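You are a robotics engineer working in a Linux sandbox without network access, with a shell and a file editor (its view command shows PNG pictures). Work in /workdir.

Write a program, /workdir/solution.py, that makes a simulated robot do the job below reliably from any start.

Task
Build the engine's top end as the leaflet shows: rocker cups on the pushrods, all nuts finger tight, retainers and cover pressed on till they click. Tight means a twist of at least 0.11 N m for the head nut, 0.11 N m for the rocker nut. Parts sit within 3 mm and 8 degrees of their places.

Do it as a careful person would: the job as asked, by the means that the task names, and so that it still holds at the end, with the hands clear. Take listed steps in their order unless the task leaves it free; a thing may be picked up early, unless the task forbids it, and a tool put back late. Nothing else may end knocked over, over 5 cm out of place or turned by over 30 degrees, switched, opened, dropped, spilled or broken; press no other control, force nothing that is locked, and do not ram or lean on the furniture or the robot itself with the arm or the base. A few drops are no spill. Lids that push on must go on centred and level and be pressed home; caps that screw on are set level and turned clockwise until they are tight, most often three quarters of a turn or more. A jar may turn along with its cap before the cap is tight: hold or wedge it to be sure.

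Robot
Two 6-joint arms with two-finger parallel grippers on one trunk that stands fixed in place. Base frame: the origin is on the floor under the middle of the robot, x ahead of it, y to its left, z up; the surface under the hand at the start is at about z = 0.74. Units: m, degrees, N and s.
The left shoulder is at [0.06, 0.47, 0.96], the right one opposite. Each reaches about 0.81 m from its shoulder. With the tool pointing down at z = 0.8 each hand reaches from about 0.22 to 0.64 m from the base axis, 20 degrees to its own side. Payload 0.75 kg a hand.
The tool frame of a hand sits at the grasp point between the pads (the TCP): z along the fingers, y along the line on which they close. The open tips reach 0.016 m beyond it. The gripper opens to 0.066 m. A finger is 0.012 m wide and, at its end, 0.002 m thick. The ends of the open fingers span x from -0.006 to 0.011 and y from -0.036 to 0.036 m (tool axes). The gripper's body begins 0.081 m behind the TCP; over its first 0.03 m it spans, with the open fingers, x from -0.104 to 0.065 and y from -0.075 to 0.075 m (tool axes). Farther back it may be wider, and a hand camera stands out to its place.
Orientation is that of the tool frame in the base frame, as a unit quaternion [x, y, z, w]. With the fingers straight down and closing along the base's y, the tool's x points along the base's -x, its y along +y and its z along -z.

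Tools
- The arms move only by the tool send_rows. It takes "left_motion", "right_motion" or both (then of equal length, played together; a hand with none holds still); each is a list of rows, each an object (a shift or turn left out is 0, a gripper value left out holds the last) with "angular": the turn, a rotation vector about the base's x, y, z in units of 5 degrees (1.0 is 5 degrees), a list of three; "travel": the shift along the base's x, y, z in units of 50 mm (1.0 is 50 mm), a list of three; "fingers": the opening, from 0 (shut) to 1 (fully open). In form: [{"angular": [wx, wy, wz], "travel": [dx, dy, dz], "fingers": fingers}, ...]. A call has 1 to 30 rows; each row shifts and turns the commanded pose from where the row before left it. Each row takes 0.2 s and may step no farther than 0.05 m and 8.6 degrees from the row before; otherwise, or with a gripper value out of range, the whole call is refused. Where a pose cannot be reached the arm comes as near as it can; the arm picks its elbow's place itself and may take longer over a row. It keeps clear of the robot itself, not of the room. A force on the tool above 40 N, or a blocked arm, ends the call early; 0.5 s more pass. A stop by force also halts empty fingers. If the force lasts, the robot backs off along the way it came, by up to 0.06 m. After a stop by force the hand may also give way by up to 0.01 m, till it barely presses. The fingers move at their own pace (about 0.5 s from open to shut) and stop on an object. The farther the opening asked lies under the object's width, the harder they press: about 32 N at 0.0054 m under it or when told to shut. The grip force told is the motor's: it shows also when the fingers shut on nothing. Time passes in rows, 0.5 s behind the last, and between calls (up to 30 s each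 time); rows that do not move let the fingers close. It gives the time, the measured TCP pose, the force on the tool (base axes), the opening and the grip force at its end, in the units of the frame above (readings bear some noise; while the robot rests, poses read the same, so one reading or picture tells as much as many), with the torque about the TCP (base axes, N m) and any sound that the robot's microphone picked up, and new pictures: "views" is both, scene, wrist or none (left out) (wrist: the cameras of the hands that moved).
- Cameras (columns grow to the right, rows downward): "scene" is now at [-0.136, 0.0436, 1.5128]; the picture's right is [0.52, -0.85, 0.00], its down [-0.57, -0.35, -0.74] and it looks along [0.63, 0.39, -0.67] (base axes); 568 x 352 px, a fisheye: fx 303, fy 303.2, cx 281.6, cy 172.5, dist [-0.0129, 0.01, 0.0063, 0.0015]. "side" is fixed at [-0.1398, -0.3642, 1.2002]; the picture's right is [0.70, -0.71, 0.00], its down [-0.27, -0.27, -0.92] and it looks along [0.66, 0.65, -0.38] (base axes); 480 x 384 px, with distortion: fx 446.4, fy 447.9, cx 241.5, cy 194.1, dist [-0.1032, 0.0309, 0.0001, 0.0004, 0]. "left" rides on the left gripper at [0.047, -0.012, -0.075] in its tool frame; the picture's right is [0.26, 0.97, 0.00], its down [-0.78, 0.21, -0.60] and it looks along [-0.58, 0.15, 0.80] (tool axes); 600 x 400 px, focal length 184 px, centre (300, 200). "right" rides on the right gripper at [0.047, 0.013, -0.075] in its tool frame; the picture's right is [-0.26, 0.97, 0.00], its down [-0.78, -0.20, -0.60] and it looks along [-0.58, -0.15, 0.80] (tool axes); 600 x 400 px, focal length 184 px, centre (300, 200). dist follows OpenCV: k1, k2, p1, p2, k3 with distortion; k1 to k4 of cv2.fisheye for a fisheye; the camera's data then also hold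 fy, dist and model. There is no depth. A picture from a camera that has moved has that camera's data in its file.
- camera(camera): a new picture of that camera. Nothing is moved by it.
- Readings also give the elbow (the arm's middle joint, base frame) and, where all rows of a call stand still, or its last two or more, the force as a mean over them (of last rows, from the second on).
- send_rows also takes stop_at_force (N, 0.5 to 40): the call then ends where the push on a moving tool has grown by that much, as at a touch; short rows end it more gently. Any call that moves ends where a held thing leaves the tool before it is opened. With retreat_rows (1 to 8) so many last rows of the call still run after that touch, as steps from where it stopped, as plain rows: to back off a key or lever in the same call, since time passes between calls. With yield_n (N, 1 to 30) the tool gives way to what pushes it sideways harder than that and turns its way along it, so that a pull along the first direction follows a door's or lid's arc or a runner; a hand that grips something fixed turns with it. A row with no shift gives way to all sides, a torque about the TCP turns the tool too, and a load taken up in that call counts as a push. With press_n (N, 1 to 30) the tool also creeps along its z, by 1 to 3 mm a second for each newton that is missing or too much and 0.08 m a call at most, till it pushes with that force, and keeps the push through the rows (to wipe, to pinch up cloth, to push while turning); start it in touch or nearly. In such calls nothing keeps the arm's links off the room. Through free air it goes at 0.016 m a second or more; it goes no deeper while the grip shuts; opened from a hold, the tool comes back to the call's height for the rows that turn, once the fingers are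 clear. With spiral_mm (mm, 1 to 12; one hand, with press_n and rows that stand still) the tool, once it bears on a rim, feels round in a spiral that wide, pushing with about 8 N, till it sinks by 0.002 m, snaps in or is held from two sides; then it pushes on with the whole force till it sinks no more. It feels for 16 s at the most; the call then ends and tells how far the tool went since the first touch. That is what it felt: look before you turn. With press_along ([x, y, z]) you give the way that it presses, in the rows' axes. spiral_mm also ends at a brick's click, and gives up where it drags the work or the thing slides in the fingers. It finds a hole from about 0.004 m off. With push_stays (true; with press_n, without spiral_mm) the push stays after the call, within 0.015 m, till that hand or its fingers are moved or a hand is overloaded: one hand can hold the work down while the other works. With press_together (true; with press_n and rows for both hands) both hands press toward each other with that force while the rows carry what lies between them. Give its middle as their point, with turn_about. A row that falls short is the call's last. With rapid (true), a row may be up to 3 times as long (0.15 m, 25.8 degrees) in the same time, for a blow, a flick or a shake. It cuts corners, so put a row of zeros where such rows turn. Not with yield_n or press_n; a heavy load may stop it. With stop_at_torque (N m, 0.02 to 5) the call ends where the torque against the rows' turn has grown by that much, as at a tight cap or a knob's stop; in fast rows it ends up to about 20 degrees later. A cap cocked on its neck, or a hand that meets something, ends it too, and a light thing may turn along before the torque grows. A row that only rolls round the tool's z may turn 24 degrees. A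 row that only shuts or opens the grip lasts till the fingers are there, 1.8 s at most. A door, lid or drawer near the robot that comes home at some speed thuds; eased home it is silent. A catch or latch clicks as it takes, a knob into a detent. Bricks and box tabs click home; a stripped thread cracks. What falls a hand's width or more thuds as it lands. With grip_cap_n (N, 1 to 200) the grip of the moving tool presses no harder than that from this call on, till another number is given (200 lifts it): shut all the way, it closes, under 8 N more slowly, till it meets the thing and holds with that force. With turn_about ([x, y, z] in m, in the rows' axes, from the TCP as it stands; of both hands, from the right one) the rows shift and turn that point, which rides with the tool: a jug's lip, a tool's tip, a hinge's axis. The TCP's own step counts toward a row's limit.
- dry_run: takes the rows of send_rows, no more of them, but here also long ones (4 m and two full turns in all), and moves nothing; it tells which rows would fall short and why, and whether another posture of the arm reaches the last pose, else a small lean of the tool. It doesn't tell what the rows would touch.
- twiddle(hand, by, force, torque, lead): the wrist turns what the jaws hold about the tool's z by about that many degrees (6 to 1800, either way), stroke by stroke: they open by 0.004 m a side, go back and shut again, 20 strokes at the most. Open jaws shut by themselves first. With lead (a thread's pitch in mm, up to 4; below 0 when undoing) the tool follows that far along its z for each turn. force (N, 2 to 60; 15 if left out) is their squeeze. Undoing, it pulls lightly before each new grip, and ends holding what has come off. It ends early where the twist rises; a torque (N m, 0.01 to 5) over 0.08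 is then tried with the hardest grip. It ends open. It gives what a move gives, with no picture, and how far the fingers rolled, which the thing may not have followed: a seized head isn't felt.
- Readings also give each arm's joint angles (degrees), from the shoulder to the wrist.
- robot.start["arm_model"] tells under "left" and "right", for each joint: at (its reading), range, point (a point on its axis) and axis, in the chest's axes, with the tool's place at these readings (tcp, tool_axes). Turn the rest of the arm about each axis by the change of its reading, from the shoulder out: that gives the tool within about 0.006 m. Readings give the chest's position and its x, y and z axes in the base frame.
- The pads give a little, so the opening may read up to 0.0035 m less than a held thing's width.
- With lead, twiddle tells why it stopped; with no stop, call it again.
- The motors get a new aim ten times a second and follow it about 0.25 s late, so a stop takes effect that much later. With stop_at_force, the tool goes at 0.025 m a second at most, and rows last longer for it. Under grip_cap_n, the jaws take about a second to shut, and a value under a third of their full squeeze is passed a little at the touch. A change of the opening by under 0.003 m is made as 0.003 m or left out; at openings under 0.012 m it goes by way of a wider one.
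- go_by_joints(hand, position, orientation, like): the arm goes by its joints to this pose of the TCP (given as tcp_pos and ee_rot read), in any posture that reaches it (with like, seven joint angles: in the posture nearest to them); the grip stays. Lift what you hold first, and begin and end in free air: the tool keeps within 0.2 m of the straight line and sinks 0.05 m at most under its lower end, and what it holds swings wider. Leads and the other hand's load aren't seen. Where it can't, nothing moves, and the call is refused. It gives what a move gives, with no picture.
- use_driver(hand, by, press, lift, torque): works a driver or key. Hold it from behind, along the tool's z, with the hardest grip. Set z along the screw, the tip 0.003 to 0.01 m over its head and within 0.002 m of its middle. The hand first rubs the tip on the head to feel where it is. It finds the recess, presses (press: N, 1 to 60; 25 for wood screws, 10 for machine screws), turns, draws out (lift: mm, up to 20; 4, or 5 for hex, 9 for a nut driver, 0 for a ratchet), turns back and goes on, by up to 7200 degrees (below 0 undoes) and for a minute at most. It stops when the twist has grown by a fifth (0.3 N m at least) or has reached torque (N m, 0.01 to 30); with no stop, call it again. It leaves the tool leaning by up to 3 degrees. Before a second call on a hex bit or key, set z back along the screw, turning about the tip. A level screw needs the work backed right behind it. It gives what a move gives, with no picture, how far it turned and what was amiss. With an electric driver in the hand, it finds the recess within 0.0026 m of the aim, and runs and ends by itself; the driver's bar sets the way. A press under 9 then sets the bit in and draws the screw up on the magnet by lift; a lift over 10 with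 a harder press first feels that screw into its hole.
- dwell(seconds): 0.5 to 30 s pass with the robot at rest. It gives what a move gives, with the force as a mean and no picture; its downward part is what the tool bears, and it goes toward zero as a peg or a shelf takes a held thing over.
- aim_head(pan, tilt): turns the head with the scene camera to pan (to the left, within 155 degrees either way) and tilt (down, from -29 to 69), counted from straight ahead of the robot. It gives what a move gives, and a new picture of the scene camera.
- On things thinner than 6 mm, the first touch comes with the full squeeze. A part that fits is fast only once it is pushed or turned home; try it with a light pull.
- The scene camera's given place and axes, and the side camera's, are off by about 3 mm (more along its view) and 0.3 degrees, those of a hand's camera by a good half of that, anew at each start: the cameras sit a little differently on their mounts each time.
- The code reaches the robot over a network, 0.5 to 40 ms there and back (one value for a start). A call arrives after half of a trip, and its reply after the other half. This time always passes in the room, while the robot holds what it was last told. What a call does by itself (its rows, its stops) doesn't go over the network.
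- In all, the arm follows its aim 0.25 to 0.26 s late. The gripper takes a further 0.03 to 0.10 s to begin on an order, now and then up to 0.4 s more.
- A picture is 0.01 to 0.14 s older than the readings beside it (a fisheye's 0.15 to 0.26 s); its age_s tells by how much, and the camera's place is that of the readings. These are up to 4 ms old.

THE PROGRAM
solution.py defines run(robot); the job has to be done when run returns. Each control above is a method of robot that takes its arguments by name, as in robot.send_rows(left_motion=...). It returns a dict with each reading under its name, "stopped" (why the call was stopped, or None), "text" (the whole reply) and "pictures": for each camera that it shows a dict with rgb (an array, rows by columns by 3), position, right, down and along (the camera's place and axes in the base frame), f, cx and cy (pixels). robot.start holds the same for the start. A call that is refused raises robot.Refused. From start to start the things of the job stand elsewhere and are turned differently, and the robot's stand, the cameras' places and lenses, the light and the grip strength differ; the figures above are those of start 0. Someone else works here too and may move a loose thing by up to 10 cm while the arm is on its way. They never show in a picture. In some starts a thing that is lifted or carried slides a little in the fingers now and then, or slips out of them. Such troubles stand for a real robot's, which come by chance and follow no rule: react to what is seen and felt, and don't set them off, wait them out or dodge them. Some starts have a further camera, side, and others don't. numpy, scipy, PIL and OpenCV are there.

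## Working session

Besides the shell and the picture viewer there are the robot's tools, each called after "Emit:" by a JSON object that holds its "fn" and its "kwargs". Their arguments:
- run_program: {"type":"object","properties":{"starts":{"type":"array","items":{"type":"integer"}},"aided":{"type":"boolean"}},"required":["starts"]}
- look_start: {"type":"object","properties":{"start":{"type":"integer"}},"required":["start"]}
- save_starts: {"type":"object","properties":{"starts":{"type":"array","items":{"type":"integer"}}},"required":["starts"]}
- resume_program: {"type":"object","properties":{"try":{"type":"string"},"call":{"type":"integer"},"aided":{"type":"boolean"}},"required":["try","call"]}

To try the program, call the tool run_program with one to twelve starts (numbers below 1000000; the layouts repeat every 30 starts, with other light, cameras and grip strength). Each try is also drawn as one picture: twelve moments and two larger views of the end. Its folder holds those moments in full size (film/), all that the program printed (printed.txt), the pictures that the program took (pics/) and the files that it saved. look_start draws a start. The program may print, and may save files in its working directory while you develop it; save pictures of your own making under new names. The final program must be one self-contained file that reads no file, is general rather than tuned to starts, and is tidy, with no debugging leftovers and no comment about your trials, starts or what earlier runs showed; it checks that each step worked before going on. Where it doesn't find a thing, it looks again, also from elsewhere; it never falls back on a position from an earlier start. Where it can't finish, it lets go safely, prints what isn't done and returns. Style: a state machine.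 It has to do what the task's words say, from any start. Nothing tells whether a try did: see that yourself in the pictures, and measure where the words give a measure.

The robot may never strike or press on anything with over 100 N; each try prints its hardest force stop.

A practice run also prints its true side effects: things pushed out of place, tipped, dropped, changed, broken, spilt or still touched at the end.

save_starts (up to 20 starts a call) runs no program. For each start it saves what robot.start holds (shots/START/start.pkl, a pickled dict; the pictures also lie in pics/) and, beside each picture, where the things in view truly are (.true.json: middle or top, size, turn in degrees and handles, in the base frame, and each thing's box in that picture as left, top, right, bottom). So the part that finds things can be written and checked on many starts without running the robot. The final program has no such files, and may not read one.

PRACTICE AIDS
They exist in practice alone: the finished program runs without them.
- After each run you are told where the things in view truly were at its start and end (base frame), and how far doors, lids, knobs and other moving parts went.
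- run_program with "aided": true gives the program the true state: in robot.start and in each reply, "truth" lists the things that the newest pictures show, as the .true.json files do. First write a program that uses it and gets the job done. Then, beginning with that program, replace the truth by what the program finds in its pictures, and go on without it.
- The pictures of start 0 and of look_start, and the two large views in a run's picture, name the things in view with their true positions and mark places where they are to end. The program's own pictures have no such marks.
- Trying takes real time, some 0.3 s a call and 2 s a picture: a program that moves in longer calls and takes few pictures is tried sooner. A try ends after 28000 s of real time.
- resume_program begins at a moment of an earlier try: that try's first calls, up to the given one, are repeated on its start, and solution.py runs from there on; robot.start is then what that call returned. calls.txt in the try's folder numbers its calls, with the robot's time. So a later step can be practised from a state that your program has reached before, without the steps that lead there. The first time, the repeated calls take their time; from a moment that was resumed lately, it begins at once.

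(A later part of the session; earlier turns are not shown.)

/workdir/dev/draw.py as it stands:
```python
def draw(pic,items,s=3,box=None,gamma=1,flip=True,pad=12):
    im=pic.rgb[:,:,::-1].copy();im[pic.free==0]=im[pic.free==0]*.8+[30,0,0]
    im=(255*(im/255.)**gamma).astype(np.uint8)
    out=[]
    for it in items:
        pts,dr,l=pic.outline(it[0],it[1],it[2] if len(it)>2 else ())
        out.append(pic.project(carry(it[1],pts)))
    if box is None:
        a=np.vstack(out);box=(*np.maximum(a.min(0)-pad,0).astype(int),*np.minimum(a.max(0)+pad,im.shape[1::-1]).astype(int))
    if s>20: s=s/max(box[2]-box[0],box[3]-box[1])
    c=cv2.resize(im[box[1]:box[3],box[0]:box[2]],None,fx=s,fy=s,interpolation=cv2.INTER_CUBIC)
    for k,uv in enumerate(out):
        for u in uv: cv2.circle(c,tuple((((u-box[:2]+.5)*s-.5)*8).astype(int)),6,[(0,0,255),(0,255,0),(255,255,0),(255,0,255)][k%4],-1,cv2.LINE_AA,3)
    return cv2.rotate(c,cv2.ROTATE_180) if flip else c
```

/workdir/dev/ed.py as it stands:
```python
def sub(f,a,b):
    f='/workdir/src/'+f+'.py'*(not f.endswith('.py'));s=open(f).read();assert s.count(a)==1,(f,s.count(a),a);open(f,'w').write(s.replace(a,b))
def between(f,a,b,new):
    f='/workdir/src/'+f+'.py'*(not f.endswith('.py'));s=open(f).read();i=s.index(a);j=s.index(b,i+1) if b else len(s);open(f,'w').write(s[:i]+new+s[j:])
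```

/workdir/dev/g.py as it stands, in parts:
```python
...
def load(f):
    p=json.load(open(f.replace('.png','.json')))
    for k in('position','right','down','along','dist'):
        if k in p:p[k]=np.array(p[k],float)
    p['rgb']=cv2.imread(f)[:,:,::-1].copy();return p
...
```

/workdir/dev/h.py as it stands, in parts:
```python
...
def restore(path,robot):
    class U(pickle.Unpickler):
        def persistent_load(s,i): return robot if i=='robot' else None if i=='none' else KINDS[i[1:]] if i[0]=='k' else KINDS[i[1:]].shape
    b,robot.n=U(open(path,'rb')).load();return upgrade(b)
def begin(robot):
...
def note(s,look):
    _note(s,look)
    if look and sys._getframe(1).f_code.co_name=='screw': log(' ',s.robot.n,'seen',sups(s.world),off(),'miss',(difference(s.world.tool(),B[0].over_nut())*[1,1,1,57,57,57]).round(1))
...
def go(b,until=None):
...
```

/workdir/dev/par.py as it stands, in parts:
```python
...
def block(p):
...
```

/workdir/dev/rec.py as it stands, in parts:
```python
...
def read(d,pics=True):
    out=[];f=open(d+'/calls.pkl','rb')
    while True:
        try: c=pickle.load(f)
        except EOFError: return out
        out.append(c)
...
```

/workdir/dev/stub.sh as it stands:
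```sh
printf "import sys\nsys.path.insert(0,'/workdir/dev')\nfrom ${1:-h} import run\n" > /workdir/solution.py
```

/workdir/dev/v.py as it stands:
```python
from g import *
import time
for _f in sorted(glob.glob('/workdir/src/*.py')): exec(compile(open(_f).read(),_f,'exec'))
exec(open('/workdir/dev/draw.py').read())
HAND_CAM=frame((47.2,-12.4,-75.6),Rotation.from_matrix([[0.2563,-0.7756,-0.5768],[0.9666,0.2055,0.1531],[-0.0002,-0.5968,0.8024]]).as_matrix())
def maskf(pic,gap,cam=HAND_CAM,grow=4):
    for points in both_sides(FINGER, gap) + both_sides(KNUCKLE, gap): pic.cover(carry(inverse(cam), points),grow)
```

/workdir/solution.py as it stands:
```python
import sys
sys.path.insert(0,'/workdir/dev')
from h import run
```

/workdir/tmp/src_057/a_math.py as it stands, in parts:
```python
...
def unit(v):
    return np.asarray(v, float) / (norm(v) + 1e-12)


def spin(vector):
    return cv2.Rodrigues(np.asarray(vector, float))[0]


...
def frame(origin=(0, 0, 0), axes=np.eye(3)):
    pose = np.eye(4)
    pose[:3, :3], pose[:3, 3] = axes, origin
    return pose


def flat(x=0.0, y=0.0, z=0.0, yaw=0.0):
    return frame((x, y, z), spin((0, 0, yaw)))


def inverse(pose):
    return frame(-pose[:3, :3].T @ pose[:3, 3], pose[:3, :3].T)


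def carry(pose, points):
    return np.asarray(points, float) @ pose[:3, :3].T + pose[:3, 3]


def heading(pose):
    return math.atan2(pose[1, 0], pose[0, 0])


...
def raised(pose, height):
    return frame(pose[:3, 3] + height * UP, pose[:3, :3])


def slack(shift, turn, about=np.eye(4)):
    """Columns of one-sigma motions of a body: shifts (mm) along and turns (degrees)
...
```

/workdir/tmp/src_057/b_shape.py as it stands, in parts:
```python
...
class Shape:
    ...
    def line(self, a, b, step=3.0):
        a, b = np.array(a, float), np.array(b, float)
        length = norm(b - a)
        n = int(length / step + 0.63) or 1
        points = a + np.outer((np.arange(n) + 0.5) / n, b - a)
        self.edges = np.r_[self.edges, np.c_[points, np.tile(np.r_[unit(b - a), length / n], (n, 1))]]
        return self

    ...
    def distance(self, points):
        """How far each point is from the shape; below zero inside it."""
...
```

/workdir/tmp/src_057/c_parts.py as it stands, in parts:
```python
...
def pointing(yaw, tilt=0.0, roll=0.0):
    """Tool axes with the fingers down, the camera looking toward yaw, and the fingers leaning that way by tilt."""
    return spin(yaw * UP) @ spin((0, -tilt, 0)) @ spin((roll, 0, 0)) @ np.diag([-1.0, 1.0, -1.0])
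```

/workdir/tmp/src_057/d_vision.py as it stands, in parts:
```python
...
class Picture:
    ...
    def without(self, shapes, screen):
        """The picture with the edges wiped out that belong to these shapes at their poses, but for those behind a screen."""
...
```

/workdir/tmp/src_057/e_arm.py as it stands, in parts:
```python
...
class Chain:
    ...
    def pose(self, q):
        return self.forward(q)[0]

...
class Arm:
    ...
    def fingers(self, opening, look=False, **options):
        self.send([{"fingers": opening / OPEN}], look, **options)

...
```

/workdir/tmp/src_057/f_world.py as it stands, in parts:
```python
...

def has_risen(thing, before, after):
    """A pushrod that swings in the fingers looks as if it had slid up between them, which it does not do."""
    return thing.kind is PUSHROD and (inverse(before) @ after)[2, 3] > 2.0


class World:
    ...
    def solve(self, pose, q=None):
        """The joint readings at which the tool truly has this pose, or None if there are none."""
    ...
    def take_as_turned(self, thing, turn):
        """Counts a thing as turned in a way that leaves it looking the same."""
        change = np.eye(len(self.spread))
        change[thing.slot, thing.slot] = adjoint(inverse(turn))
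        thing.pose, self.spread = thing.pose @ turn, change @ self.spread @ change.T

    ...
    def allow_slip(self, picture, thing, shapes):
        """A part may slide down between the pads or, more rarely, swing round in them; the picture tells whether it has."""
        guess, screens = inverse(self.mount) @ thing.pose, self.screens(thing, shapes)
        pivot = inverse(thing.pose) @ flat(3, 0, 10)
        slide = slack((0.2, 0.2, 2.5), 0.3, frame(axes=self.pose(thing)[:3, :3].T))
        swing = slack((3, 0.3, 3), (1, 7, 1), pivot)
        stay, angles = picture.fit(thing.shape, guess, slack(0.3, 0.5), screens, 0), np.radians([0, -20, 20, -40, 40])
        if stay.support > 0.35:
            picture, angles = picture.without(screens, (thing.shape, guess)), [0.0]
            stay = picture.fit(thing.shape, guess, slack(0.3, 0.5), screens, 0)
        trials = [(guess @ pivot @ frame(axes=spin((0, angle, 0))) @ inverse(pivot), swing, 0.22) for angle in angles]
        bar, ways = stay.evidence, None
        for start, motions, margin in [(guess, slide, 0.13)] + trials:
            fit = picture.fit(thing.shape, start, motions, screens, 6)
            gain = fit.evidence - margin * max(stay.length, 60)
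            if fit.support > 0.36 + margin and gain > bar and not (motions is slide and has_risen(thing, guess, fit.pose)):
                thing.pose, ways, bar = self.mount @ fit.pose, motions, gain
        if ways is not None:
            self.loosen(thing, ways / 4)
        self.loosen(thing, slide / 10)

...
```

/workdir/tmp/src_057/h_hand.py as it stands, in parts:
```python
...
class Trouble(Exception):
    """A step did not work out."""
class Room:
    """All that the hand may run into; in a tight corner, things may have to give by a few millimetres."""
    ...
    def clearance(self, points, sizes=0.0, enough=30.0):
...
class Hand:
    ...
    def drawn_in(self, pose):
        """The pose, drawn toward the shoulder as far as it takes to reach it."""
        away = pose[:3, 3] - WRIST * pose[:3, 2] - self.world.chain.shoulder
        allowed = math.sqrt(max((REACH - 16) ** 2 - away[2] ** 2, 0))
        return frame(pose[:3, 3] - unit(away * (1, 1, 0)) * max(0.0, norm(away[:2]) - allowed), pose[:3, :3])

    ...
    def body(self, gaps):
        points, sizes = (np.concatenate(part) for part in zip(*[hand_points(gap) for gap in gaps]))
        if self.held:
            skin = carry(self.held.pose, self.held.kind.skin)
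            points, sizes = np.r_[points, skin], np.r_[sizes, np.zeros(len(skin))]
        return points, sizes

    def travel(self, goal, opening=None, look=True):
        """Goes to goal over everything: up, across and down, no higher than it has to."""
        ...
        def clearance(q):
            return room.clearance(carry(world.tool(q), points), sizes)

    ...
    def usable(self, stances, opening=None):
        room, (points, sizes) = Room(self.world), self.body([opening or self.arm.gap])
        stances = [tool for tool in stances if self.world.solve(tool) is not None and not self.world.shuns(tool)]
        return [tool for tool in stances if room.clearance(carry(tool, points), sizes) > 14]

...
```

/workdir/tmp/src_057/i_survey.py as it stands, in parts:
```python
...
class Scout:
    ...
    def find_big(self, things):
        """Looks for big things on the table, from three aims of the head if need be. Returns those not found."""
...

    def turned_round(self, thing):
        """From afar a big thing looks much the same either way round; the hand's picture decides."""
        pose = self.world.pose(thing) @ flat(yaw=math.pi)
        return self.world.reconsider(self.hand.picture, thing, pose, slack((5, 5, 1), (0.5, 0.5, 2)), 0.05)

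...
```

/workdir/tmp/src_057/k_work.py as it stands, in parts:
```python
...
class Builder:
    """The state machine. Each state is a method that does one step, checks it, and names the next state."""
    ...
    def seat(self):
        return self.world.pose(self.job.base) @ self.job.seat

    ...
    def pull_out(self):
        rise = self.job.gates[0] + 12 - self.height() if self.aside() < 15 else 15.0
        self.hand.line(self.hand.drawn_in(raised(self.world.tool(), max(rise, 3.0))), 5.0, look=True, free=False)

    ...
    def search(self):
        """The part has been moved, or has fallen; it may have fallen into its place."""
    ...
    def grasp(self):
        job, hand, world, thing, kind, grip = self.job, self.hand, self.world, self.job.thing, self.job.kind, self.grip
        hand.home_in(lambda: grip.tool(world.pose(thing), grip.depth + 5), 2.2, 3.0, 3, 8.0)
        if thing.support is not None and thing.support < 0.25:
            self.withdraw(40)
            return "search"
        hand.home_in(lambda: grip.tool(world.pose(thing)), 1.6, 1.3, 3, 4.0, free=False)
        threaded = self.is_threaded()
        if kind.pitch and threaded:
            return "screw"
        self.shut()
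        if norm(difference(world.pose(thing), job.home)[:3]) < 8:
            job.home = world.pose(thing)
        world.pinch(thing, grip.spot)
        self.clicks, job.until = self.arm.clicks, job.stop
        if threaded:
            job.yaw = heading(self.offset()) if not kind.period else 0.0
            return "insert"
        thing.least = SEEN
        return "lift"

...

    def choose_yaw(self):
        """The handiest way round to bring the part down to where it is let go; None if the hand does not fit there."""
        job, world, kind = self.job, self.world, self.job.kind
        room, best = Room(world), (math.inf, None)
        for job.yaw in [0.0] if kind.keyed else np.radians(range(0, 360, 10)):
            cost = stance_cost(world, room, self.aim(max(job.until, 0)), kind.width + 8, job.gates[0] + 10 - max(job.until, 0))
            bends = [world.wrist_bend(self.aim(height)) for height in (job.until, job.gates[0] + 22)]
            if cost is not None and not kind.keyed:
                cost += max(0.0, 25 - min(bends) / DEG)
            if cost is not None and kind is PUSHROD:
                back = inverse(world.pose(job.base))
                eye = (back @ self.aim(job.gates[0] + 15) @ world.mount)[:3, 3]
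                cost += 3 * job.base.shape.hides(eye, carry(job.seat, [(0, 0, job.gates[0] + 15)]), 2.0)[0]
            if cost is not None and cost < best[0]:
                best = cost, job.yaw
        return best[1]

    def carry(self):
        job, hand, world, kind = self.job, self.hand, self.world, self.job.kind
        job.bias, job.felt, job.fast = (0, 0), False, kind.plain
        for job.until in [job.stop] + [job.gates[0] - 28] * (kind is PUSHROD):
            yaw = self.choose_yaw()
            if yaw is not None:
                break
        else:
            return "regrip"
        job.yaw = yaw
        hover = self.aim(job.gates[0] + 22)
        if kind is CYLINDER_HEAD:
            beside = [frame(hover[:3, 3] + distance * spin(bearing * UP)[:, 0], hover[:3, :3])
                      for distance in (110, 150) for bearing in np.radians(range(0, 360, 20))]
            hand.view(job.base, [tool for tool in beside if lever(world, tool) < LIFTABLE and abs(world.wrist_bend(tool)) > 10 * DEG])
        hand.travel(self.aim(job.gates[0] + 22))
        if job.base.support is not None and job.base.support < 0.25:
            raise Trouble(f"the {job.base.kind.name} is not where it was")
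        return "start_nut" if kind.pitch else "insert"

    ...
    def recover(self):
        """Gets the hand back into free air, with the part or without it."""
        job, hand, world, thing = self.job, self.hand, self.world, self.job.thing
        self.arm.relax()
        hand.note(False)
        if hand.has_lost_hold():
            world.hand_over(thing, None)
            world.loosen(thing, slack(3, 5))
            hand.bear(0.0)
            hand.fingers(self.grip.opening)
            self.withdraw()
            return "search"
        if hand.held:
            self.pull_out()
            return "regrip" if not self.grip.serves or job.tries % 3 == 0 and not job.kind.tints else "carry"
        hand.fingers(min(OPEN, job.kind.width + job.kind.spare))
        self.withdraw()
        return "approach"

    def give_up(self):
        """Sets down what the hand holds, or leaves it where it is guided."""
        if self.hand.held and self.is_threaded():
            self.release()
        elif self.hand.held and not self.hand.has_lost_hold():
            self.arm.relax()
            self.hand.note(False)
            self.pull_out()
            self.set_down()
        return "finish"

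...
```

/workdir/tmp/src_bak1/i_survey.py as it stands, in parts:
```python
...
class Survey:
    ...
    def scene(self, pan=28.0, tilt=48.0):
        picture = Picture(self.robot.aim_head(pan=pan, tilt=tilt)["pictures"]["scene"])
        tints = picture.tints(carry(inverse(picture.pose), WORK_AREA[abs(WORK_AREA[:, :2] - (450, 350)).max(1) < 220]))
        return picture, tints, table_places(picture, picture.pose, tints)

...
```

```bash
cd /workdir; grep -h "not where it was" runs/0[45]*/log.txt | wc -l; python3 - <<'E'
import re,glob,json,collections
lo=[]
for f in sorted(glob.glob('runs/05[168]_*/log.txt')):
    st=''
    for l in open(f):
        if l.startswith('=='): st=' '.join(l.split()[2:5])
        m=re.search(r'block:([\d.]+)',l)
        if m: lo.append((float(m.group(1)),f.split('/')[1],l.split()[0],st,re.findall(r' head:([\d.]+)',l)))
lo.sort(); print(len(lo)); 
for x in lo[:14]: print(x)
print([sum(x[0]<t for x in lo) for t in (0.2,0.25,0.3,0.35,0.4)])
t=json.load(open(sorted(glob.glob('shots/*/pics/*scene.true.json'))[0]))
print(collections.Counter(x.get('name') for x in (t if isinstance(t,list) else t.get('things',[]))))
E
sed -n 120,242p src/c_parts.py
```

```text
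0
10148
(0.23, '051_start91', '134', 'start_nut head nut', ['0.65'])
(0.26, '058_start112', '408', 'approach rocker left', ['0.00'])
(0.28, '051_start91', '136', 'start_nut head nut', ['0.66'])
(0.29, '056_start84', '139', 'start_nut head nut', ['0.69'])
(0.3, '051_start90', '140', 'start_nut head nut', ['0.65'])
(0.31, '051_start90', '73', 'insert head left', ['0.41'])
(0.31, '058_start113', '149', 'start_nut head nut', ['0.66'])
(0.32, '056_start108', '138', 'start_nut head nut', ['0.66'])
(0.33, '051_start90', '72', 'insert head left', ['0.43'])
(0.33, '051_start91', '135', 'start_nut head nut', ['0.66'])
(0.33, '051_start96', '139', 'start_nut head nut', ['0.63'])
(0.34, '056_start84', '77', 'insert head left', ['0.53'])
(0.34, '058_start118', '85', 'insert head left', ['0.48'])
(0.35, '051_start96', '140', 'start_nut head nut', ['0.63'])
[0, 1, 4, 13, 37]
Counter({'head nut': 4, 'locating dowel': 2, 'valve spring': 2, 'engine pushrod': 2, 'rocker arm': 2, 'copper head gasket': 1, 'cylinder head': 1, 'spring retainer': 1, 'rocker nut': 1})
SIDE = (0.0, 1.0, 0.0)


class Kind:
    """A sort of thing: how it looks, and how the fingers take it."""

    def __init__(self, name, shape, height, period=None, rest=0.0, tints=(), width=0.0, closings=None,
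                 at=(0.0, 0.0), low=0.0, pinch=(3.3, 15.0), spare=12.0, force=200, tilt=0, weight=0.0, pitch=0.0, clicks=False,
                 rise=30.0, ups=(UP,), even=False, topple=18):
        self.name, self.shape, self.height = name, shape, height
        self.skin = shape.skin()
        self.size = np.ptp(self.skin, axis=0).max()
        self.middle = (self.skin.min(0) + self.skin.max(0)) / 2
        self.period = period and period * DEG    # the turn after which it looks the same; None if it is round
        self.keyed = (period or 0) >= 180        # it goes on one way round only
        self.rest = rest                         # height of its origin over the table, where it is laid out
        self.tints = tints                       # colour, points that show it, weight
        self.width = width                       # between the pads
        self.closings = closings                 # headings of the line on which the fingers close; None for any
        self.at = np.array([*at, 0.0])           # the middle of the grip, seen from above
        self.low = low                           # how far over its origin the fingertips stay
        self.pinch = np.array([pinch[0], 0.0, pinch[1]])    # the point of the tool that comes over or on that middle
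        self.spare = spare                       # the fingers come this much wider than the part
        self.force = force
        self.tilt = tilt                         # the best lean of the hand, in degrees
        self.weight = weight
        self.rise = rise                         # that frees it from what it stands in
        self.pitch = pitch                       # of its thread
        self.clicks = clicks                     # it is pressed on till it clicks
        self.plain = not (pitch or clicks)       # it is only set in its place
        self.rests = [resting(self.skin, up) for up in ups]    # the ways in which it may come to lie
        self.even = even                         # its two ends are alike
        self.topple = topple * DEG               # let go at this lean from a way of lying, it still settles into it
        self.over_end = frame((0, 0, height), np.diag([1.0, -1.0, -1.0]))


BLOCK = Kind("block", block_shape(), STUD, 360, DECK, [("metal", disc(50, 0), 1), ("blue", disc(95, -75, 70), 4)])
TRAY = Kind("tray", tray_shape(), 35, 360, 10, [("wood", disc(115, 0), 1)], at=(3, 89))
LEAFLET = Kind("leaflet", leaflet_shape(), 262, 360, 0, [("paper", disc(60, 40) * (2.5, 0.3, 1), 1)])
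PLINTH = Kind("robot", Shape().solid(-150, 172, -700, 700, 760, 836).rod(60, 470, 100, 836, 960), 0)
STAND = Kind("stand", Shape().solid(-60, 60, -50, 50, -14, 0), 0, 180, 14)
GASKET = Kind("gasket", gasket_shape(), 2, 360, 14, [("copper", disc(55, 2), 1)],
              39.5, (90, 270), (0, 32.25), -3.5, (3.0, 12.0), 9.0, 14)
CYLINDER_HEAD = Kind("head", head_shape(), 89, 360, 0, [("metal", disc(60, HEAD), 1), ("table", disc(110, 0, 90), 0.5)],
                     55.5, (0, 180), (0, -1.5), HEAD + 8, (3.3, 12.0), 11.0, tilt=32, weight=7.0)
COVER = Kind("cover", Shape().box(-38, 38, -44, 44, 0, 74).rod(0, 0, 14, 74, 88.8, foot=True), 88.8, 180, 0,
             [("red", disc(40, 55), 1)], 28, low=75.5, pinch=(2.0, 10.0), spare=16.0, clicks=True, ups=(UP, SIDE, (1, 0, 0)))
DOWEL = Kind("dowel", Shape().rod(0, 0, 4.9, 0.6, 19.2, top=False, foot=True).ring(0, 0, 20, 4.25, 16), 20, width=10, low=11,
             ups=(UP, SIDE), even=True, topple=12)
HEAD_NUT = Kind("head nut", nut_shape(7.35, 4.85, 22, 8.55), 22, 60, width=13, closings=range(30, 360, 60), low=7, pinch=(0.0, 8.0),
                pitch=1.25, ups=(UP, (0, 1, -0.1)))
SPRING = Kind("spring", Shape().rod(0, 0, 9.5, 1, 22.4, foot=True).ring(0, 0, 22.4, 7.7, 20), 22, width=19.5, low=9, pinch=(2.5, 10.0),
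              ups=(UP, SIDE), even=True)
RETAINER = Kind("retainer", Shape().rod(0, 0, 9.9, 0, 7.8, foot=True).ring(0, 0, 7.8, 3.5), 8, width=19.8, low=3.0, clicks=True,
                ups=(UP, SIDE), even=True, topple=36)
PUSHROD = Kind("pushrod", rod_shape((3, 107)), 110, width=6, low=85, pinch=(3.0, 7.0), spare=14.0, rise=50.0, ups=(SIDE,), even=True, topple=45)
ROCKER = Kind("rocker", rocker_shape(), 15, 360, width=14.9, closings=(0, 180), low=2.5, pinch=(3.0, 12.0), spare=11.0,
              ups=(UP, (1, 0, 0), (-1, 0, 0), (0, 0.06, -1)), topple=36)
ROCKER_NUT = Kind("rocker nut", nut_shape(7.95, 3.55, 14), 14, 60, width=13.8, closings=range(30, 360, 60), low=3, pinch=(0.0, 10.0),
                  pitch=1.0, ups=(UP, SIDE), even=True)
ROD_ENDS = rod_shape((3, 21), (98, 107))

TRAY_PLACES = {
    DOWEL: [(-87, 180), (-37, 180)],
    HEAD_NUT: [(-87, 0), (-29, 0), (29, 0), (87, 0)],
    SPRING: [(-87, 120), (-37, 120)],
    RETAINER: [(-87, 60), (-37, 60)],
    PUSHROD: [(33, 180), (88, 180)],
    ROCKER: [(23, 90.7), (68, 90.7)],
    ROCKER_NUT: [(110, 60), (110, 120)],
}

# ------------------------------------------------------------------ the hand (tool frame)

OPEN = 66.0
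TIP = 15.6
TIP_CORNERS = np.array([(-1.5, 0, TIP), (8.2, 0, TIP)])


def finger_section(z):
    """Back and front of a finger at z, and where its inner and outer face lie beyond half the gap."""
    up = TIP - z
    return -1.5 - 0.35 * up, 8.2 + 0.207 * up, 0.094 * up, 2.2 + 0.42 * up


def finger_points(levels):
    sections = [(finger_section(z), z) for z in levels]
    return np.array([(x, y, z) for (back, front, inner, outer), z in sections
                     for x in np.linspace(back, front, 4) for y in (inner, outer)])


FINGER = finger_points((TIP, 12, 8, 4, 0, -5, -10, -16, -22, -29, -36, -44, -55))
KNUCKLE = np.array([(x, y, z) for y in (7, 17, 27) for x, z in
                    ((22, -43), (28, -45), (32, -52), (31, -59), (26, -64), (26, -70), (-27, -70), (-27, -55))], float)
BODY = np.r_[np.mgrid[-104:66:13, -75:76:15, -81:-80].reshape(3, -1).T,
             np.array([(x, y, z) for z in (-110, -150, -190) for x in (-104, -50, 10, 65) for y in (-75, 0, 75)]),
             np.array([(x, y, z) for x, z in ((35, -70), (48, -66), (62, -62), (72, -80)) for y in (-34, -12, 10)])]


def both_sides(points, gap):
    return [(points + (0, gap / 2, 0)) * (1, side, 1) for side in (-1, 1)]


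def hand_points(gap):
    """Points all over the hand, and the room that each of them stands for."""
    points = np.concatenate(both_sides(FINGER, gap) + both_sides(KNUCKLE, gap) + [BODY])
    return points, np.interp(points[:, 2], (-70, -36, 0), (10, 3, 0))


def finger_shape(gap):
    """The edges of the fingers that the hand's camera sees against the room."""
    shape = Shape()
    for side in (-1, 1):
        y = gap / 2
        shape.line((-1.5, side * y, TIP), (8.2, side * y, TIP), 1.5)
        shape.line((-1.5, side * y, TIP), (-19.2, side * (y + 4.75), -35), 2.5)
        shape.line((8.2, side * (y + 2.2), TIP), (16.0, side * (y + 18.05), -22), 2.5)
    return shape


def pointing(yaw, tilt=0.0, roll=0.0):
    """Tool axes with the fingers down, the camera looking toward yaw, and the fingers leaning that way by tilt."""
    return spin(yaw * UP) @ spin((0, -tilt, 0)) @ spin((roll, 0, 0)) @ np.diag([-1.0, 1.0, -1.0])
```

```bash
cd /workdir; awk '$1>=405 && $1<=411' runs/058_start112/log.txt | cut -c1-200; grep -n " 40[6-9] " runs/058_start112/log.txt | cut -c1-150 | head -8; ls runs/058_start112/pics | grep -E "^40[6-9]"; python3 - <<'E'
import re,glob
lo=[]
for f in sorted(glob.glob('runs/05[168]_*/log.txt')):
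    st=''
    for l in open(f):
        if l.startswith('=='): st=' '.join(l.split()[2:5])
        m=re.search(r' head:([\d.]+)',l)
        if m and ' head left' not in ' '+st and 'head left' not in st: lo.append((float(m.group(1)),f.split('/')[1],l.split()[0],st,re.findall(r'block:([\d.]+)',l)))
lo.sort()
for x in lo[:8]: print(x)
E
```

```text
  405 t981 fingers  F[-1  1  1] gap 14.7/0N   
  406 t983 line err [-0.2  0.4 -1.4] [0.4 0.3 0.2] F[ 0  0 -2] gap 14.7/0N block:0.51 tray:0.48 head:0.58 pushrod:0.73  OFF [-1.7  0.4 -0.3] [ -0.3   0.2 -69.2]
  408 t995 travel err [ 0.3  0.7 -0.2] [-0.2  0.1  0.5] F[-3  5  1] gap 43.7/0N block:0.26 tray:0.69 head:0.00 rocker:0.73  
  409 t997 line err [0.  0.2 0.6] [-0.3  0.2 -0.1] F[ 1 -1  1] gap 43.7/0N tray:0.67 rocker:0.68  
  410 t999 line err [ 1.5 -2.   3.3] [-0.7 -0.1 -0.3] F[-1  1  1] gap 43.7/0N tray:0.69 rocker:0.63  
  411 t1000 line err [-1.2  1.8 -1.8] [-0.   0.5 -0.2] F[-4  5  2] gap 43.7/0N tray:0.67 rocker:0.59  
594:  406 t983 line err [-0.2  0.4 -1.4] [0.4 0.3 0.2] F[ 0  0 -2] gap 14.7/0N block:0.51 tray:0.48 head:0.58 pushrod:0.73  OFF [-1.7  0.4 -0.3] [ -0.
595:== 406 check pushrod left 6 tries 0 cpu 101
596:== 406 next pushrod left 5 tries 0 cpu 101
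597:== 406 approach rocker left 5 tries 0 cpu 101
598:  408 t995 travel err [ 0.3  0.7 -0.2] [-0.2  0.1  0.5] F[-3  5  1] gap 43.7/0N block:0.26 tray:0.69 head:0.00 rocker:0.73  
600:== 408 grasp rocker left 5 tries 0 cpu 102
601:  409 t997 line err [0.  0.2 0.6] [-0.3  0.2 -0.1] F[ 1 -1  1] gap 43.7/0N tray:0.67 rocker:0.68  
409_left.json
409_left.png
(0.0, '058_start112', '408', 'approach rocker left', ['0.26'])
(0.25, '058_start112', '414', 'lift rocker left', ['0.37'])
(0.31, '058_start111', '84', 'lift head nut', ['0.77'])
(0.35, '051_start93', '431', 'grasp rocker left', [])
(0.36, '056_start100', '38', 'grasp gasket left', ['0.66'])
(0.36, '056_start107', '331', 'approach retainer left', ['0.48'])
(0.37, '051_start94', '303', 'approach retainer left', ['0.62'])
(0.37, '056_start107', '502', 'tighten rocker nut', ['0.61'])
```

```bash
cd /workdir/dev; cat > /tmp/e.py <<'E'
from ed import *
sub('f_world','''        stay, angles = picture.fit(thing.shape, guess, slack(0.3, 0.5), screens, 0), np.radians([0, -20, 20, -40, 40])
        if stay.support > 0.35:
            picture, angles = picture.without(screens, (thing.shape, guess)), [0.0]
            stay = picture.fit(thing.shape, guess, slack(0.3, 0.5), screens, 0)
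        trials = [(guess @ pivot @ frame(axes=spin((0, angle, 0))) @ inverse(pivot), swing, 0.22) for angle in angles]
        bar, ways = stay.evidence, None
        for start, motions, margin in [(guess, slide, 0.13)] + trials:
''','''        stay, drops, angles = picture.fit(thing.shape, guess, slack(0.3, 0.5), screens, 0), (0, 3, 6, 9), (0, -20, 20, -40, 40)
        if stay.support > 0.35:
            picture, drops, angles = picture.without(screens, (thing.shape, guess)), [0], [0]
            stay = picture.fit(thing.shape, guess, slack(0.3, 0.5), screens, 0)
        trials = [(guess @ frame(-drop * self.pose(thing)[2, :3]), slide, 0.13) for drop in drops]
        trials += [(guess @ pivot @ frame(axes=spin((0, angle * DEG, 0))) @ inverse(pivot), swing, 0.22) for angle in angles]
        bar, ways = stay.evidence, None
        for start, motions, margin in trials:
''')
sub('f_world','''def has_risen(''','''def is_missing(thing):
    return thing.support is not None and thing.support < 0.25


def has_risen(''')
sub('k_work','''        if thing.support is not None and thing.support < 0.25:
''','''        if is_missing(thing):
''')
sub('k_work','''        if job.base.support is not None and job.base.support < 0.25:
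''','''        if is_missing(job.base):
''')
sub('k_work','''        job.yaw = yaw
        hover = self.aim(job.gates[0] + 22)
''','''        job.yaw = yaw
        hover = self.aim(job.gates[0] + 22)
        if kind is COVER:
            self.bring_near()
''')
sub('k_work','''    def choose_yaw(self):
''','''    def bring_near(self):
        """Carries the part low till it is near the block, so that it does not hang high over the table's edge."""
        tool = self.world.tool()
        way = (self.seat() - tool)[:3, 3] * (1, 1, 0)
        stops = [frame(tool[:3, 3] + way - short * unit(way), tool[:3, :3]) for short in (150, 180, 210) if short < norm(way) - 40]
        for stop in self.hand.usable(stops)[:1]:
            self.hand.travel(stop, look=False)

    def choose_yaw(self):
''')
sub('k_work','''            self.pull_out()
            return "regrip" if''','''            self.pull_out()
            if is_missing(job.base):
                return "find_block"
            return "regrip" if''')
sub('k_work','''    def give_up(self):
''','''    def find_block(self):
        """The block is not where it was."""
        self.scout.find_anew(self.block)
        return "carry"

    def give_up(self):
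''')
sub('i_survey','''    def turned_round(self, thing):
''','''    def find_anew(self, thing):
        """Finds a big thing that has been shifted, along with all that is on it."""
        before = heading(thing.pose)
        self.hand.travel(LOOKOUT, look=False)
        if self.find_big([thing]):
            raise Trouble(f"the {thing.kind.name} is nowhere to be seen")
        if math.cos(heading(thing.pose) - before) < 0:
            self.world.take_as_turned(thing, flat(yaw=math.pi))
        for height in (300, 240):
            self.hand.travel(self.hand.drawn_in(frame((*thing.pose[:2, 3] - (40, 0), TABLE + height), pointing(0))))

    def turned_round(self, thing):
''')
E
PYTHONPATH=. python3 /tmp/e.py; cat x24.py x23.py; sed -n 1,200p h.py | grep -n "def \|import" | head -50; ls ../runs/058_start116/ck_* | sed 's/.*ck_//' | tail -22 | tr '\n' ' '; echo; ls ../runs/058_start112/ck_* | sed 's/.*ck_//' | head -22 | tr '\n' ' '; cd ..; sh dev/stub.sh x24
```

```text
"""resume, and do one job"""
from h import *
def run(robot):
    b=begin(robot);j=b.job
    go(b,lambda b:j not in b.jobs or b.state in('finish','report'));print('done',j not in b.jobs,'calls',b.robot.n-b.robot.base,'tries',j.tries)
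"""resume at a rocker's approach with a forced slant"""
from h import *
import v
def run(robot):
    b=begin(robot);j=b.job;a=eval(open('/workdir/tmp/arg').read());v.SLANTS=(a,a)
    go(b,lambda b:j not in b.jobs or b.state in('finish','report'));print('slant',a,'done',j not in b.jobs,'calls',b.robot.n-b.robot.base,'tries',j.tries)
2:import os
4:from v import *
5:from rec import *
6:import v as _v, io, re, sys
10:def log(*a):
14:def both(*a):
21:    def persistent_id(s,o):
29:def save(b,tag=''):
31:def restore(path,robot):
33:        def persistent_load(s,i): return robot if i=='robot' else None if i=='none' else KINDS[i[1:]] if i[0]=='k' else KINDS[i[1:]].shape
35:def begin(robot):
46:def pose6(p): return '%s %s'%(p[:3,3].round(1),(spin_vector(p[:3,:3])/DEG).round(1))
47:def state(hand):
50:def sups(w): return ' '.join('%s:%.2f'%(t.kind.name.replace(' ','')[:7],t.support) for t in w.things if t.watched and t.support is not None)
51:def extra(r):
55:def off():
60:def wrap_method(cls,name):
62:    def g(s,*a,**k):
73:def take(s,reply):
79:def roll(s,angle,*a,**k):
87:def note(s,look):
92:def slip(s,pic,thing,shapes):
97:def find(s,*a,**k):
101:def study(s,pic,gap):
109:def spot(*a):
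112:def upgrade(b):
125:def go(b,until=None):
136:def run(robot): go(begin(robot))
0615_1437.50.pkl 0629_1474.20.pkl 0632_1480.90.pkl 0633_1485.00.pkl 0647_1521.70.pkl 0650_1528.50.pkl 0651_1532.70.pkl 0665_1569.60.pkl 0668_1576.40.pkl 0669_1580.60.pkl 0683_1617.70.pkl 0686_1624.60.pkl 0687_1628.80.pkl 0701_1666.20.pkl 0704_1673.10.pkl 0705_1677.30.pkl 0719_1714.50.pkl 0722_1721.10.pkl 0723_1725.30.pkl 0737_1762.50.pkl 0740_1769.40.pkl 0741_1773.70.pkl 
0011_43.80.pkl 0016_55.80.pkl 0017_61.40.pkl 0024_74.90.pkl 0029_88.30.pkl 0030_91.80.pkl 0036_103.00.pkl 0042_119.90.pkl 0043_124.30.pkl 0053_143.60.pkl 0058_160.40.pkl 0060_168.10.pkl 0074_198.90.pkl 0079_211.60.pkl 0080_218.40.pkl 0117_317.90.pkl 0129_332.30.pkl 0135_349.60.pkl 0136_355.00.pkl 0170_446.10.pkl 0177_456.00.pkl 0183_471.70.pkl 
```

Emit:
{"fn": "resume_program", "kwargs": {"try": "058_start112", "call": 60, "aided": true}}

```text
start 112: the program ran to its end; ended at 191 s after 10 calls; force stops 0; side effects: none; picture: runs/059_start112/film.png
truly, at the start (base frame, m): locating dowel middle [0.493, 0.161, 0.76], turned -63.0 degrees; locating dowel middle [0.516, 0.117, 0.76], turned -63.0 degrees; copper head gasket middle [0.326, 0.478, 0.755], turned -117.0 degrees; cylinder head middle [0.517, 0.503, 0.784], turned -94.0 degrees; valve spring middle [0.44, 0.134, 0.761], turned -63.0 degrees; engine pushrod middle [0.548, 0.055, 0.805], turned -63.0 degrees; rocker arm middle [0.465, 0.023, 0.757], turned -63.0 degrees; valve spring middle [0.463, 0.09, 0.761], turned -63.0 degrees; engine pushrod middle [0.573, 0.006, 0.805], turned -63.0 degrees; rocker arm middle [0.485, -0.017, 0.757], turned -63.0 degrees; head nut middle [0.333, 0.079, 0.761], turned -63.0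 degrees; head nut middle [0.359, 0.028, 0.761], turned -63.0 degrees; head nut middle [0.386, -0.024, 0.761], turned -63.0 degrees; head nut middle [0.412, -0.076, 0.761], turned -63.0 degrees; spring retainer middle [0.386, 0.107, 0.754], turned -63.0 degrees; rocker nut middle [0.53, -0.041, 0.757], turned -63.0 degrees
truly, at the end (base frame, m): locating dowel middle [0.445, 0.394, 0.824], turned -60.0 degrees; locating dowel middle [0.445, 0.286, 0.824], turned -30.0 degrees; copper head gasket middle [0.455, 0.34, 0.823], turned -90.0 degrees; cylinder head middle [0.452, 0.339, 0.868], turned -90.0 degrees; valve spring middle [0.44, 0.134, 0.761], turned -63.0 degrees; engine pushrod middle [0.548, 0.055, 0.805], turned -63.0 degrees; rocker arm middle [0.465, 0.023, 0.757], turned -63.0 degrees; valve spring middle [0.463, 0.09, 0.761], turned -63.0 degrees; engine pushrod middle [0.573, 0.006, 0.805], turned -63.0 degrees; rocker arm middle [0.485, -0.017, 0.757], turned -63.0 degrees; head nut middle [0.333, 0.079, 0.761], turned -63.0 degrees; head nut middle [0.359, 0.028, 0.761], turned -63.0 degrees; head nut middle [0.386, -0.024, 0.761], turned -63.0 degrees; head nut middle [0.412, -0.076, 0.761], turned -63.0 degrees; spring retainer middle [0.386, 0.107, 0.754], turned -63.0 degrees; rocker nut middle [0.53, -0.041, 0.757], turned -63.0 degrees
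resumed /workdir/runs/058_start112/ck_0060_168.10.pkl
done True calls 10 tries 0
```

Emit:
{"fn": "resume_program", "kwargs": {"try": "058_start116", "call": 609, "aided": true}}

```text
start 116: the program ran to its end; ended at 1769 s after 132 calls; force stops 0; side effects: wj valve cover on the floor; picture: runs/060_start116/film.png
truly, at the start (base frame, m): locating dowel middle [0.464, 0.19, 0.76], turned -64.0 degrees; locating dowel middle [0.487, 0.145, 0.76], turned -64.0 degrees; copper head gasket middle [0.317, 0.504, 0.755], turned -110.0 degrees; cylinder head middle [0.504, 0.586, 0.784], turned -94.0 degrees; valve spring middle [0.411, 0.163, 0.761], turned -64.0 degrees; engine pushrod middle [0.517, 0.082, 0.805], turned -64.0 degrees; rocker arm middle [0.434, 0.052, 0.757], turned -64.0 degrees; valve spring middle [0.433, 0.118, 0.761], turned -64.0 degrees; engine pushrod middle [0.542, 0.033, 0.805], turned -64.0 degrees; rocker arm middle [0.454, 0.012, 0.757], turned -64.0 degrees; head nut middle [0.303, 0.11, 0.761], turned -64.0 degrees; head nut middle [0.329, 0.058, 0.761], turned -64.0 degrees; head nut middle [0.354, 0.006, 0.761], turned -64.0 degrees; head nut middle [0.38, -0.046, 0.761], turned -64.0 degrees; spring retainer middle [0.357, 0.137, 0.754], turned -64.0 degrees; rocker nut middle [0.498, -0.014, 0.757], turned -64.0 degrees
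truly, at the end (base frame, m): locating dowel middle [0.445, 0.394, 0.824], turned -63.0 degrees; locating dowel middle [0.445, 0.286, 0.824], turned -40.0 degrees; copper head gasket middle [0.456, 0.34, 0.823], turned -90.0 degrees; cylinder head middle [0.452, 0.339, 0.868], turned -90.0 degrees; valve spring middle [0.433, 0.36, 0.871], turned -47.0 degrees; engine pushrod middle [0.482, 0.36, 0.841], turned -34.0 degrees; rocker arm middle [0.458, 0.36, 0.9], turned -91.0 degrees; valve spring middle [0.433, 0.318, 0.871], turned -31.0 degrees; engine pushrod middle [0.481, 0.318, 0.841], turned -34.0 degrees; rocker arm middle [0.458, 0.318, 0.9], turned -91.0 degrees; head nut middle [0.412, 0.394, 0.865], turned -33.0 degrees; head nut middle [0.498, 0.286, 0.865], turned -33.0 degrees; head nut middle [0.412, 0.286, 0.865], turned -56.0 degrees; head nut middle [0.498, 0.394, 0.865], turned -46.0 degrees; spring retainer middle [0.432, 0.36, 0.886], turned -13.0 degrees; rocker nut middle [0.456, 0.318, 0.912], turned -41.0 degrees
resumed /workdir/runs/058_start116/ck_0609_1429.00.pkl
carry: the cover has left the fingers
DROP cover at 612 t 1433.3 [360.3 651.  944.9] [  -1.2   -0.1 -124.9] home [356.3 659.3 738.8] [   0.1    0.2 -125.6] []
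search: the cover is nowhere to be seen
search: the cover is nowhere to be seen
search: the cover is nowhere to be seen
search: the cover is nowhere to be seen
search: the cover is nowhere to be seen
search: the cover is nowhere to be seen
search: the cover is nowhere to be seen
done False calls 132 tries 16
```

```bash
cd /workdir/dev; sed -n 29,45p h.py; cat > /tmp/t.py <<'E'
from h import *
import v,glob
class R: 
    Refused=Exception
b=restore(glob.glob('/workdir/runs/058_start116/ck_0609*')[0],R())
if isinstance(b,tuple): b=b[0]
w=b.world; tool=w.tool(); way=(b.seat()-tool)[:3,3]*(1,1,0)
print(tool[:3,3].round(),way.round(), (b.arm.q/DEG).round())
room=Room(w); pts,sz=b.hand.body([b.arm.gap])
for short in (120,150,180,210,240):
    s=frame(tool[:3,3]+way-short*unit(way),tool[:3,:3]); q=w.solve(s)
    print(short,s[:3,3].round(),None if q is None else (q/DEG).round(),room.clearance(carry(s,pts),sz).round(1),[ (k.name,round((k.shape.distance(carry(bk,carry(s,pts)))-sz).min(),1)) for k,bk,_ in room.items if k.name in('block','head','stand','robot','leaflet')])
E
PYTHONPATH=. python3 /tmp/t.py
```

```text
def save(b,tag=''):
    with open('ck_%04d_%.2f.pkl'%(b.robot.n,b.hand.arm.reply['t']),'wb') as f: P(f).dump((b,b.robot.n))
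def restore(path,robot):
    class U(pickle.Unpickler):
        def persistent_load(s,i): return robot if i=='robot' else None if i=='none' else KINDS[i[1:]] if i[0]=='k' else KINDS[i[1:]].shape
    b,robot.n=U(open(path,'rb')).load();return upgrade(b)
def begin(robot):
    robot=Rec(robot)
    if robot.start['t']>1:
        c=glob.glob('/workdir/runs/*_start%s/ck_*.pkl'%os.getcwd().split('start')[-1]);c=[f for f in c if abs(float(f.split('_')[-1][:-4])-robot.start['t'])<2.5]
        for f in sorted(c,reverse=True):
            b=restore(f,robot)
            if np.abs(np.array(b.hand.arm.reply['left_joint angles'])-robot.start['left_joint angles']).max()<0.25:
                both('resumed',f);b.arm.__dict__.setdefault('commanded',b.arm.chain.pose(b.arm.aim));robot.base=robot.n;robot._put('resumed',{},f)
                [setattr(j,'idle',getattr(j,'idle',[])) or setattr(j,'strokes',getattr(j,'strokes',0)) for j in b.jobs];b.hand.picture=Picture(robot.start['pictures']['left']);b.world.mask_fingers(b.hand.picture,b.arm.gap);return b
        raise SystemExit('no checkpoint')
    return Builder(robot)Traceback (most recent call last):
  File "/tmp/t.py", line 1, in <module>
    from h import *
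  File "/workdir/dev/h.py", line 4, in <module>
    from v import *
  File "/workdir/dev/v.py", line 1, in <module>
    from g import *
  File "/workdir/dev/g.py", line 1, in <module>
    import pickle,numpy as np,cv2,json,glob,os
ModuleNotFoundError: No module named 'cv2'
```

```bash
cd /workdir/dev; cat > /tmp/e.py <<'E'
from ed import *
sub('k_work','''        tool = self.world.tool()
        way = (self.seat() - tool)[:3, 3] * (1, 1, 0)
''','''        tool = raised(self.world.tool(), 12)
        way = (self.seat() - tool)[:3, 3] * (1, 1, 0)
''')
E
PYTHONPATH=. python3 /tmp/e.py
cat > x25.py <<'E'
"""resume after a lift, with the block believed to stand elsewhere"""
from h import *
def run(robot):
    b=begin(robot);j=b.job;a=eval(open('/workdir/tmp/arg').read())
    p=b.block.pose;b.block.pose=frame(p[:3,3]+(a[0],a[1],0),spin(a[2]*DEG*UP)@p[:3,:3])
    go(b,lambda b:j not in b.jobs or b.state in('finish','report'));print('shift',a,'done',j not in b.jobs,'calls',b.robot.n-b.robot.base,'tries',j.tries)
E
grep -n "^== .* carry" ../runs/058_start110/log.txt | cut -d: -f2 | awk '{printf "%s %s; ",$2,$4}'
```

```text
17 dowel; 29 dowel; 41 gasket; 56 head; 73 head; 122 head; 171 head; 219 head; 272 spring; 289 spring; 305 retainer; 322 retainer; 347 pushrod; 373 pushrod; 392 rocker; 405 rocker; 417 rocker; 467 rocker; 528 cover; 
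```

Emit:
{"fn": "resume_program", "kwargs": {"try": "058_start116", "call": 609, "aided": true}}

```text
start 116: the program ran to its end; ended at 1480 s after 29 calls; force stops 0; side effects: none; picture: runs/061_start116/film.png
truly, at the start (base frame, m): locating dowel middle [0.464, 0.19, 0.76], turned -64.0 degrees; locating dowel middle [0.487, 0.145, 0.76], turned -64.0 degrees; copper head gasket middle [0.317, 0.504, 0.755], turned -110.0 degrees; cylinder head middle [0.504, 0.586, 0.784], turned -94.0 degrees; valve spring middle [0.411, 0.163, 0.761], turned -64.0 degrees; engine pushrod middle [0.517, 0.082, 0.805], turned -64.0 degrees; rocker arm middle [0.434, 0.052, 0.757], turned -64.0 degrees; valve spring middle [0.433, 0.118, 0.761], turned -64.0 degrees; engine pushrod middle [0.542, 0.033, 0.805], turned -64.0 degrees; rocker arm middle [0.454, 0.012, 0.757], turned -64.0 degrees; head nut middle [0.303, 0.11, 0.761], turned -64.0 degrees; head nut middle [0.329, 0.058, 0.761], turned -64.0 degrees; head nut middle [0.354, 0.006, 0.761], turned -64.0 degrees; head nut middle [0.38, -0.046, 0.761], turned -64.0 degrees; spring retainer middle [0.357, 0.137, 0.754], turned -64.0 degrees; rocker nut middle [0.498, -0.014, 0.757], turned -64.0 degrees
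truly, at the end (base frame, m): locating dowel middle [0.445, 0.286, 0.824], turned -40.0 degrees; copper head gasket middle [0.456, 0.34, 0.823], turned -90.0 degrees; cylinder head middle [0.452, 0.339, 0.868], turned -90.0 degrees; valve spring middle [0.433, 0.36, 0.871], turned -47.0 degrees; rocker arm middle [0.458, 0.36, 0.9], turned -91.0 degrees; valve spring middle [0.432, 0.319, 0.871], turned -37.0 degrees; engine pushrod middle [0.481, 0.318, 0.841], turned -34.0 degrees; rocker arm middle [0.458, 0.318, 0.9], turned -91.0 degrees; head nut middle [0.412, 0.394, 0.865], turned -33.0 degrees; head nut middle [0.498, 0.286, 0.865], turned -33.0 degrees; head nut middle [0.412, 0.286, 0.865], turned -56.0 degrees; spring retainer middle [0.432, 0.36, 0.886], turned -13.0 degrees; rocker nut middle [0.456, 0.318, 0.912], turned -41.0 degrees; spring retainer middle [0.432, 0.318, 0.886], turned -38.0 degrees; rocker nut middle [0.456, 0.36, 0.912], turned -32.0 degrees; valve cover middle [0.456, 0.339, 0.899], turned -91.0 degrees
resumed /workdir/runs/060_start116/ck_0609_1429.00.pkl
done True calls 29 tries 0
```

```bash
cd /workdir/dev; cat > x26.py <<'E'
"""resume after the cover's lift; let it fall from the top of the climb"""
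from h import *
def run(robot):
    b=begin(robot);j=b.job;old=Builder.bring_near
    def once(s):
        Builder.bring_near=old
        old(s);j.yaw=0.0
        t=s.world.tool();s.hand.line(raised(t,s.aim(j.gates[0]+22)[2,3]-t[2,3]),20.0)
        s.arm.fingers(45,False);s.arm.fingers(0,False);s.hand.note(False)
        print('fell from',s.world.pose(j.thing)[:3,3].round(),[(t['name'],t.get('middle')) for t in s.arm.reply.get('truth',[]) if 'cover' in t['name']])
        raise Trouble('forced drop')
    Builder.bring_near=once
    go(b,lambda b:j not in b.jobs or b.state in('finish','report'));print('done',j not in b.jobs,'calls',b.robot.n-b.robot.base,'tries',j.tries)
E
cd ..; sh dev/stub.sh x26; for s in 110 113 117; do grep "^== .* carry cover" runs/058_start$s/log.txt | head -1; done
```

```text
== 528 carry cover left 1 tries 0 cpu 117
== 634 carry cover left 1 tries 0 cpu 171
== 540 carry cover left 1 tries 0 cpu 120
```

Emit:
{"fn": "resume_program", "kwargs": {"try": "058_start116", "call": 609, "aided": true}}

```text
start 116: the program ran to its end; ended at 1692 s after 88 calls; force stops 0; side effects: none; picture: runs/062_start116/film.png
truly, at the start (base frame, m): locating dowel middle [0.464, 0.19, 0.76], turned -64.0 degrees; locating dowel middle [0.487, 0.145, 0.76], turned -64.0 degrees; copper head gasket middle [0.317, 0.504, 0.755], turned -110.0 degrees; cylinder head middle [0.504, 0.586, 0.784], turned -94.0 degrees; valve spring middle [0.411, 0.163, 0.761], turned -64.0 degrees; engine pushrod middle [0.517, 0.082, 0.805], turned -64.0 degrees; rocker arm middle [0.434, 0.052, 0.757], turned -64.0 degrees; valve spring middle [0.433, 0.118, 0.761], turned -64.0 degrees; engine pushrod middle [0.542, 0.033, 0.805], turned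 -64.0 degrees; rocker arm middle [0.454, 0.012, 0.757], turned -64.0 degrees; head nut middle [0.303, 0.11, 0.761], turned -64.0 degrees; head nut middle [0.329, 0.058, 0.761], turned -64.0 degrees; head nut middle [0.354, 0.006, 0.761], turned -64.0 degrees; head nut middle [0.38, -0.046, 0.761], turned -64.0 degrees; spring retainer middle [0.357, 0.137, 0.754], turned -64.0 degrees; rocker nut middle [0.498, -0.014, 0.757], turned -64.0 degrees
truly, at the end (base frame, m): locating dowel middle [0.445, 0.286, 0.824], turned -40.0 degrees; copper head gasket middle [0.456, 0.34, 0.823], turned -90.0 degrees; cylinder head middle [0.452, 0.339, 0.868], turned -90.0 degrees; valve spring middle [0.433, 0.36, 0.871], turned -47.0 degrees; rocker arm middle [0.458, 0.36, 0.9], turned -91.0 degrees; valve spring middle [0.433, 0.318, 0.871], turned -31.0 degrees; engine pushrod middle [0.481, 0.318, 0.841], turned -34.0 degrees; rocker arm middle [0.458, 0.318, 0.9], turned -91.0 degrees; head nut middle [0.412, 0.394, 0.865], turned -33.0 degrees; head nut middle [0.498, 0.286, 0.865], turned -33.0 degrees; head nut middle [0.412, 0.286, 0.865], turned -56.0 degrees; spring retainer middle [0.432, 0.36, 0.886], turned -13.0 degrees; rocker nut middle [0.456, 0.318, 0.912], turned -41.0 degrees; spring retainer middle [0.432, 0.318, 0.886], turned -38.0 degrees; rocker nut middle [0.456, 0.36, 0.912], turned -32.0 degrees; valve cover middle [0.456, 0.339, 0.899], turned 90.0 degrees
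resumed /workdir/runs/061_start116/ck_0609_1429.00.pkl
fell from [409. 483. 947.] [('valve cover', None)]
carry: forced drop
DROP cover at 614 t 1436.6 [408.7 483.1 946.5] [  -0.6   -0.1 -125.8] home [356.3 659.3 738.8] [   0.1    0.2 -125.6] [([0.627, 0.724, 0.778], [0.076, 0.09, 0.09], 122.0)]
grasp: the fingers missed the cover
grasp: the fingers missed the cover
grasp: the fingers missed the cover
done True calls 88 tries 9
```

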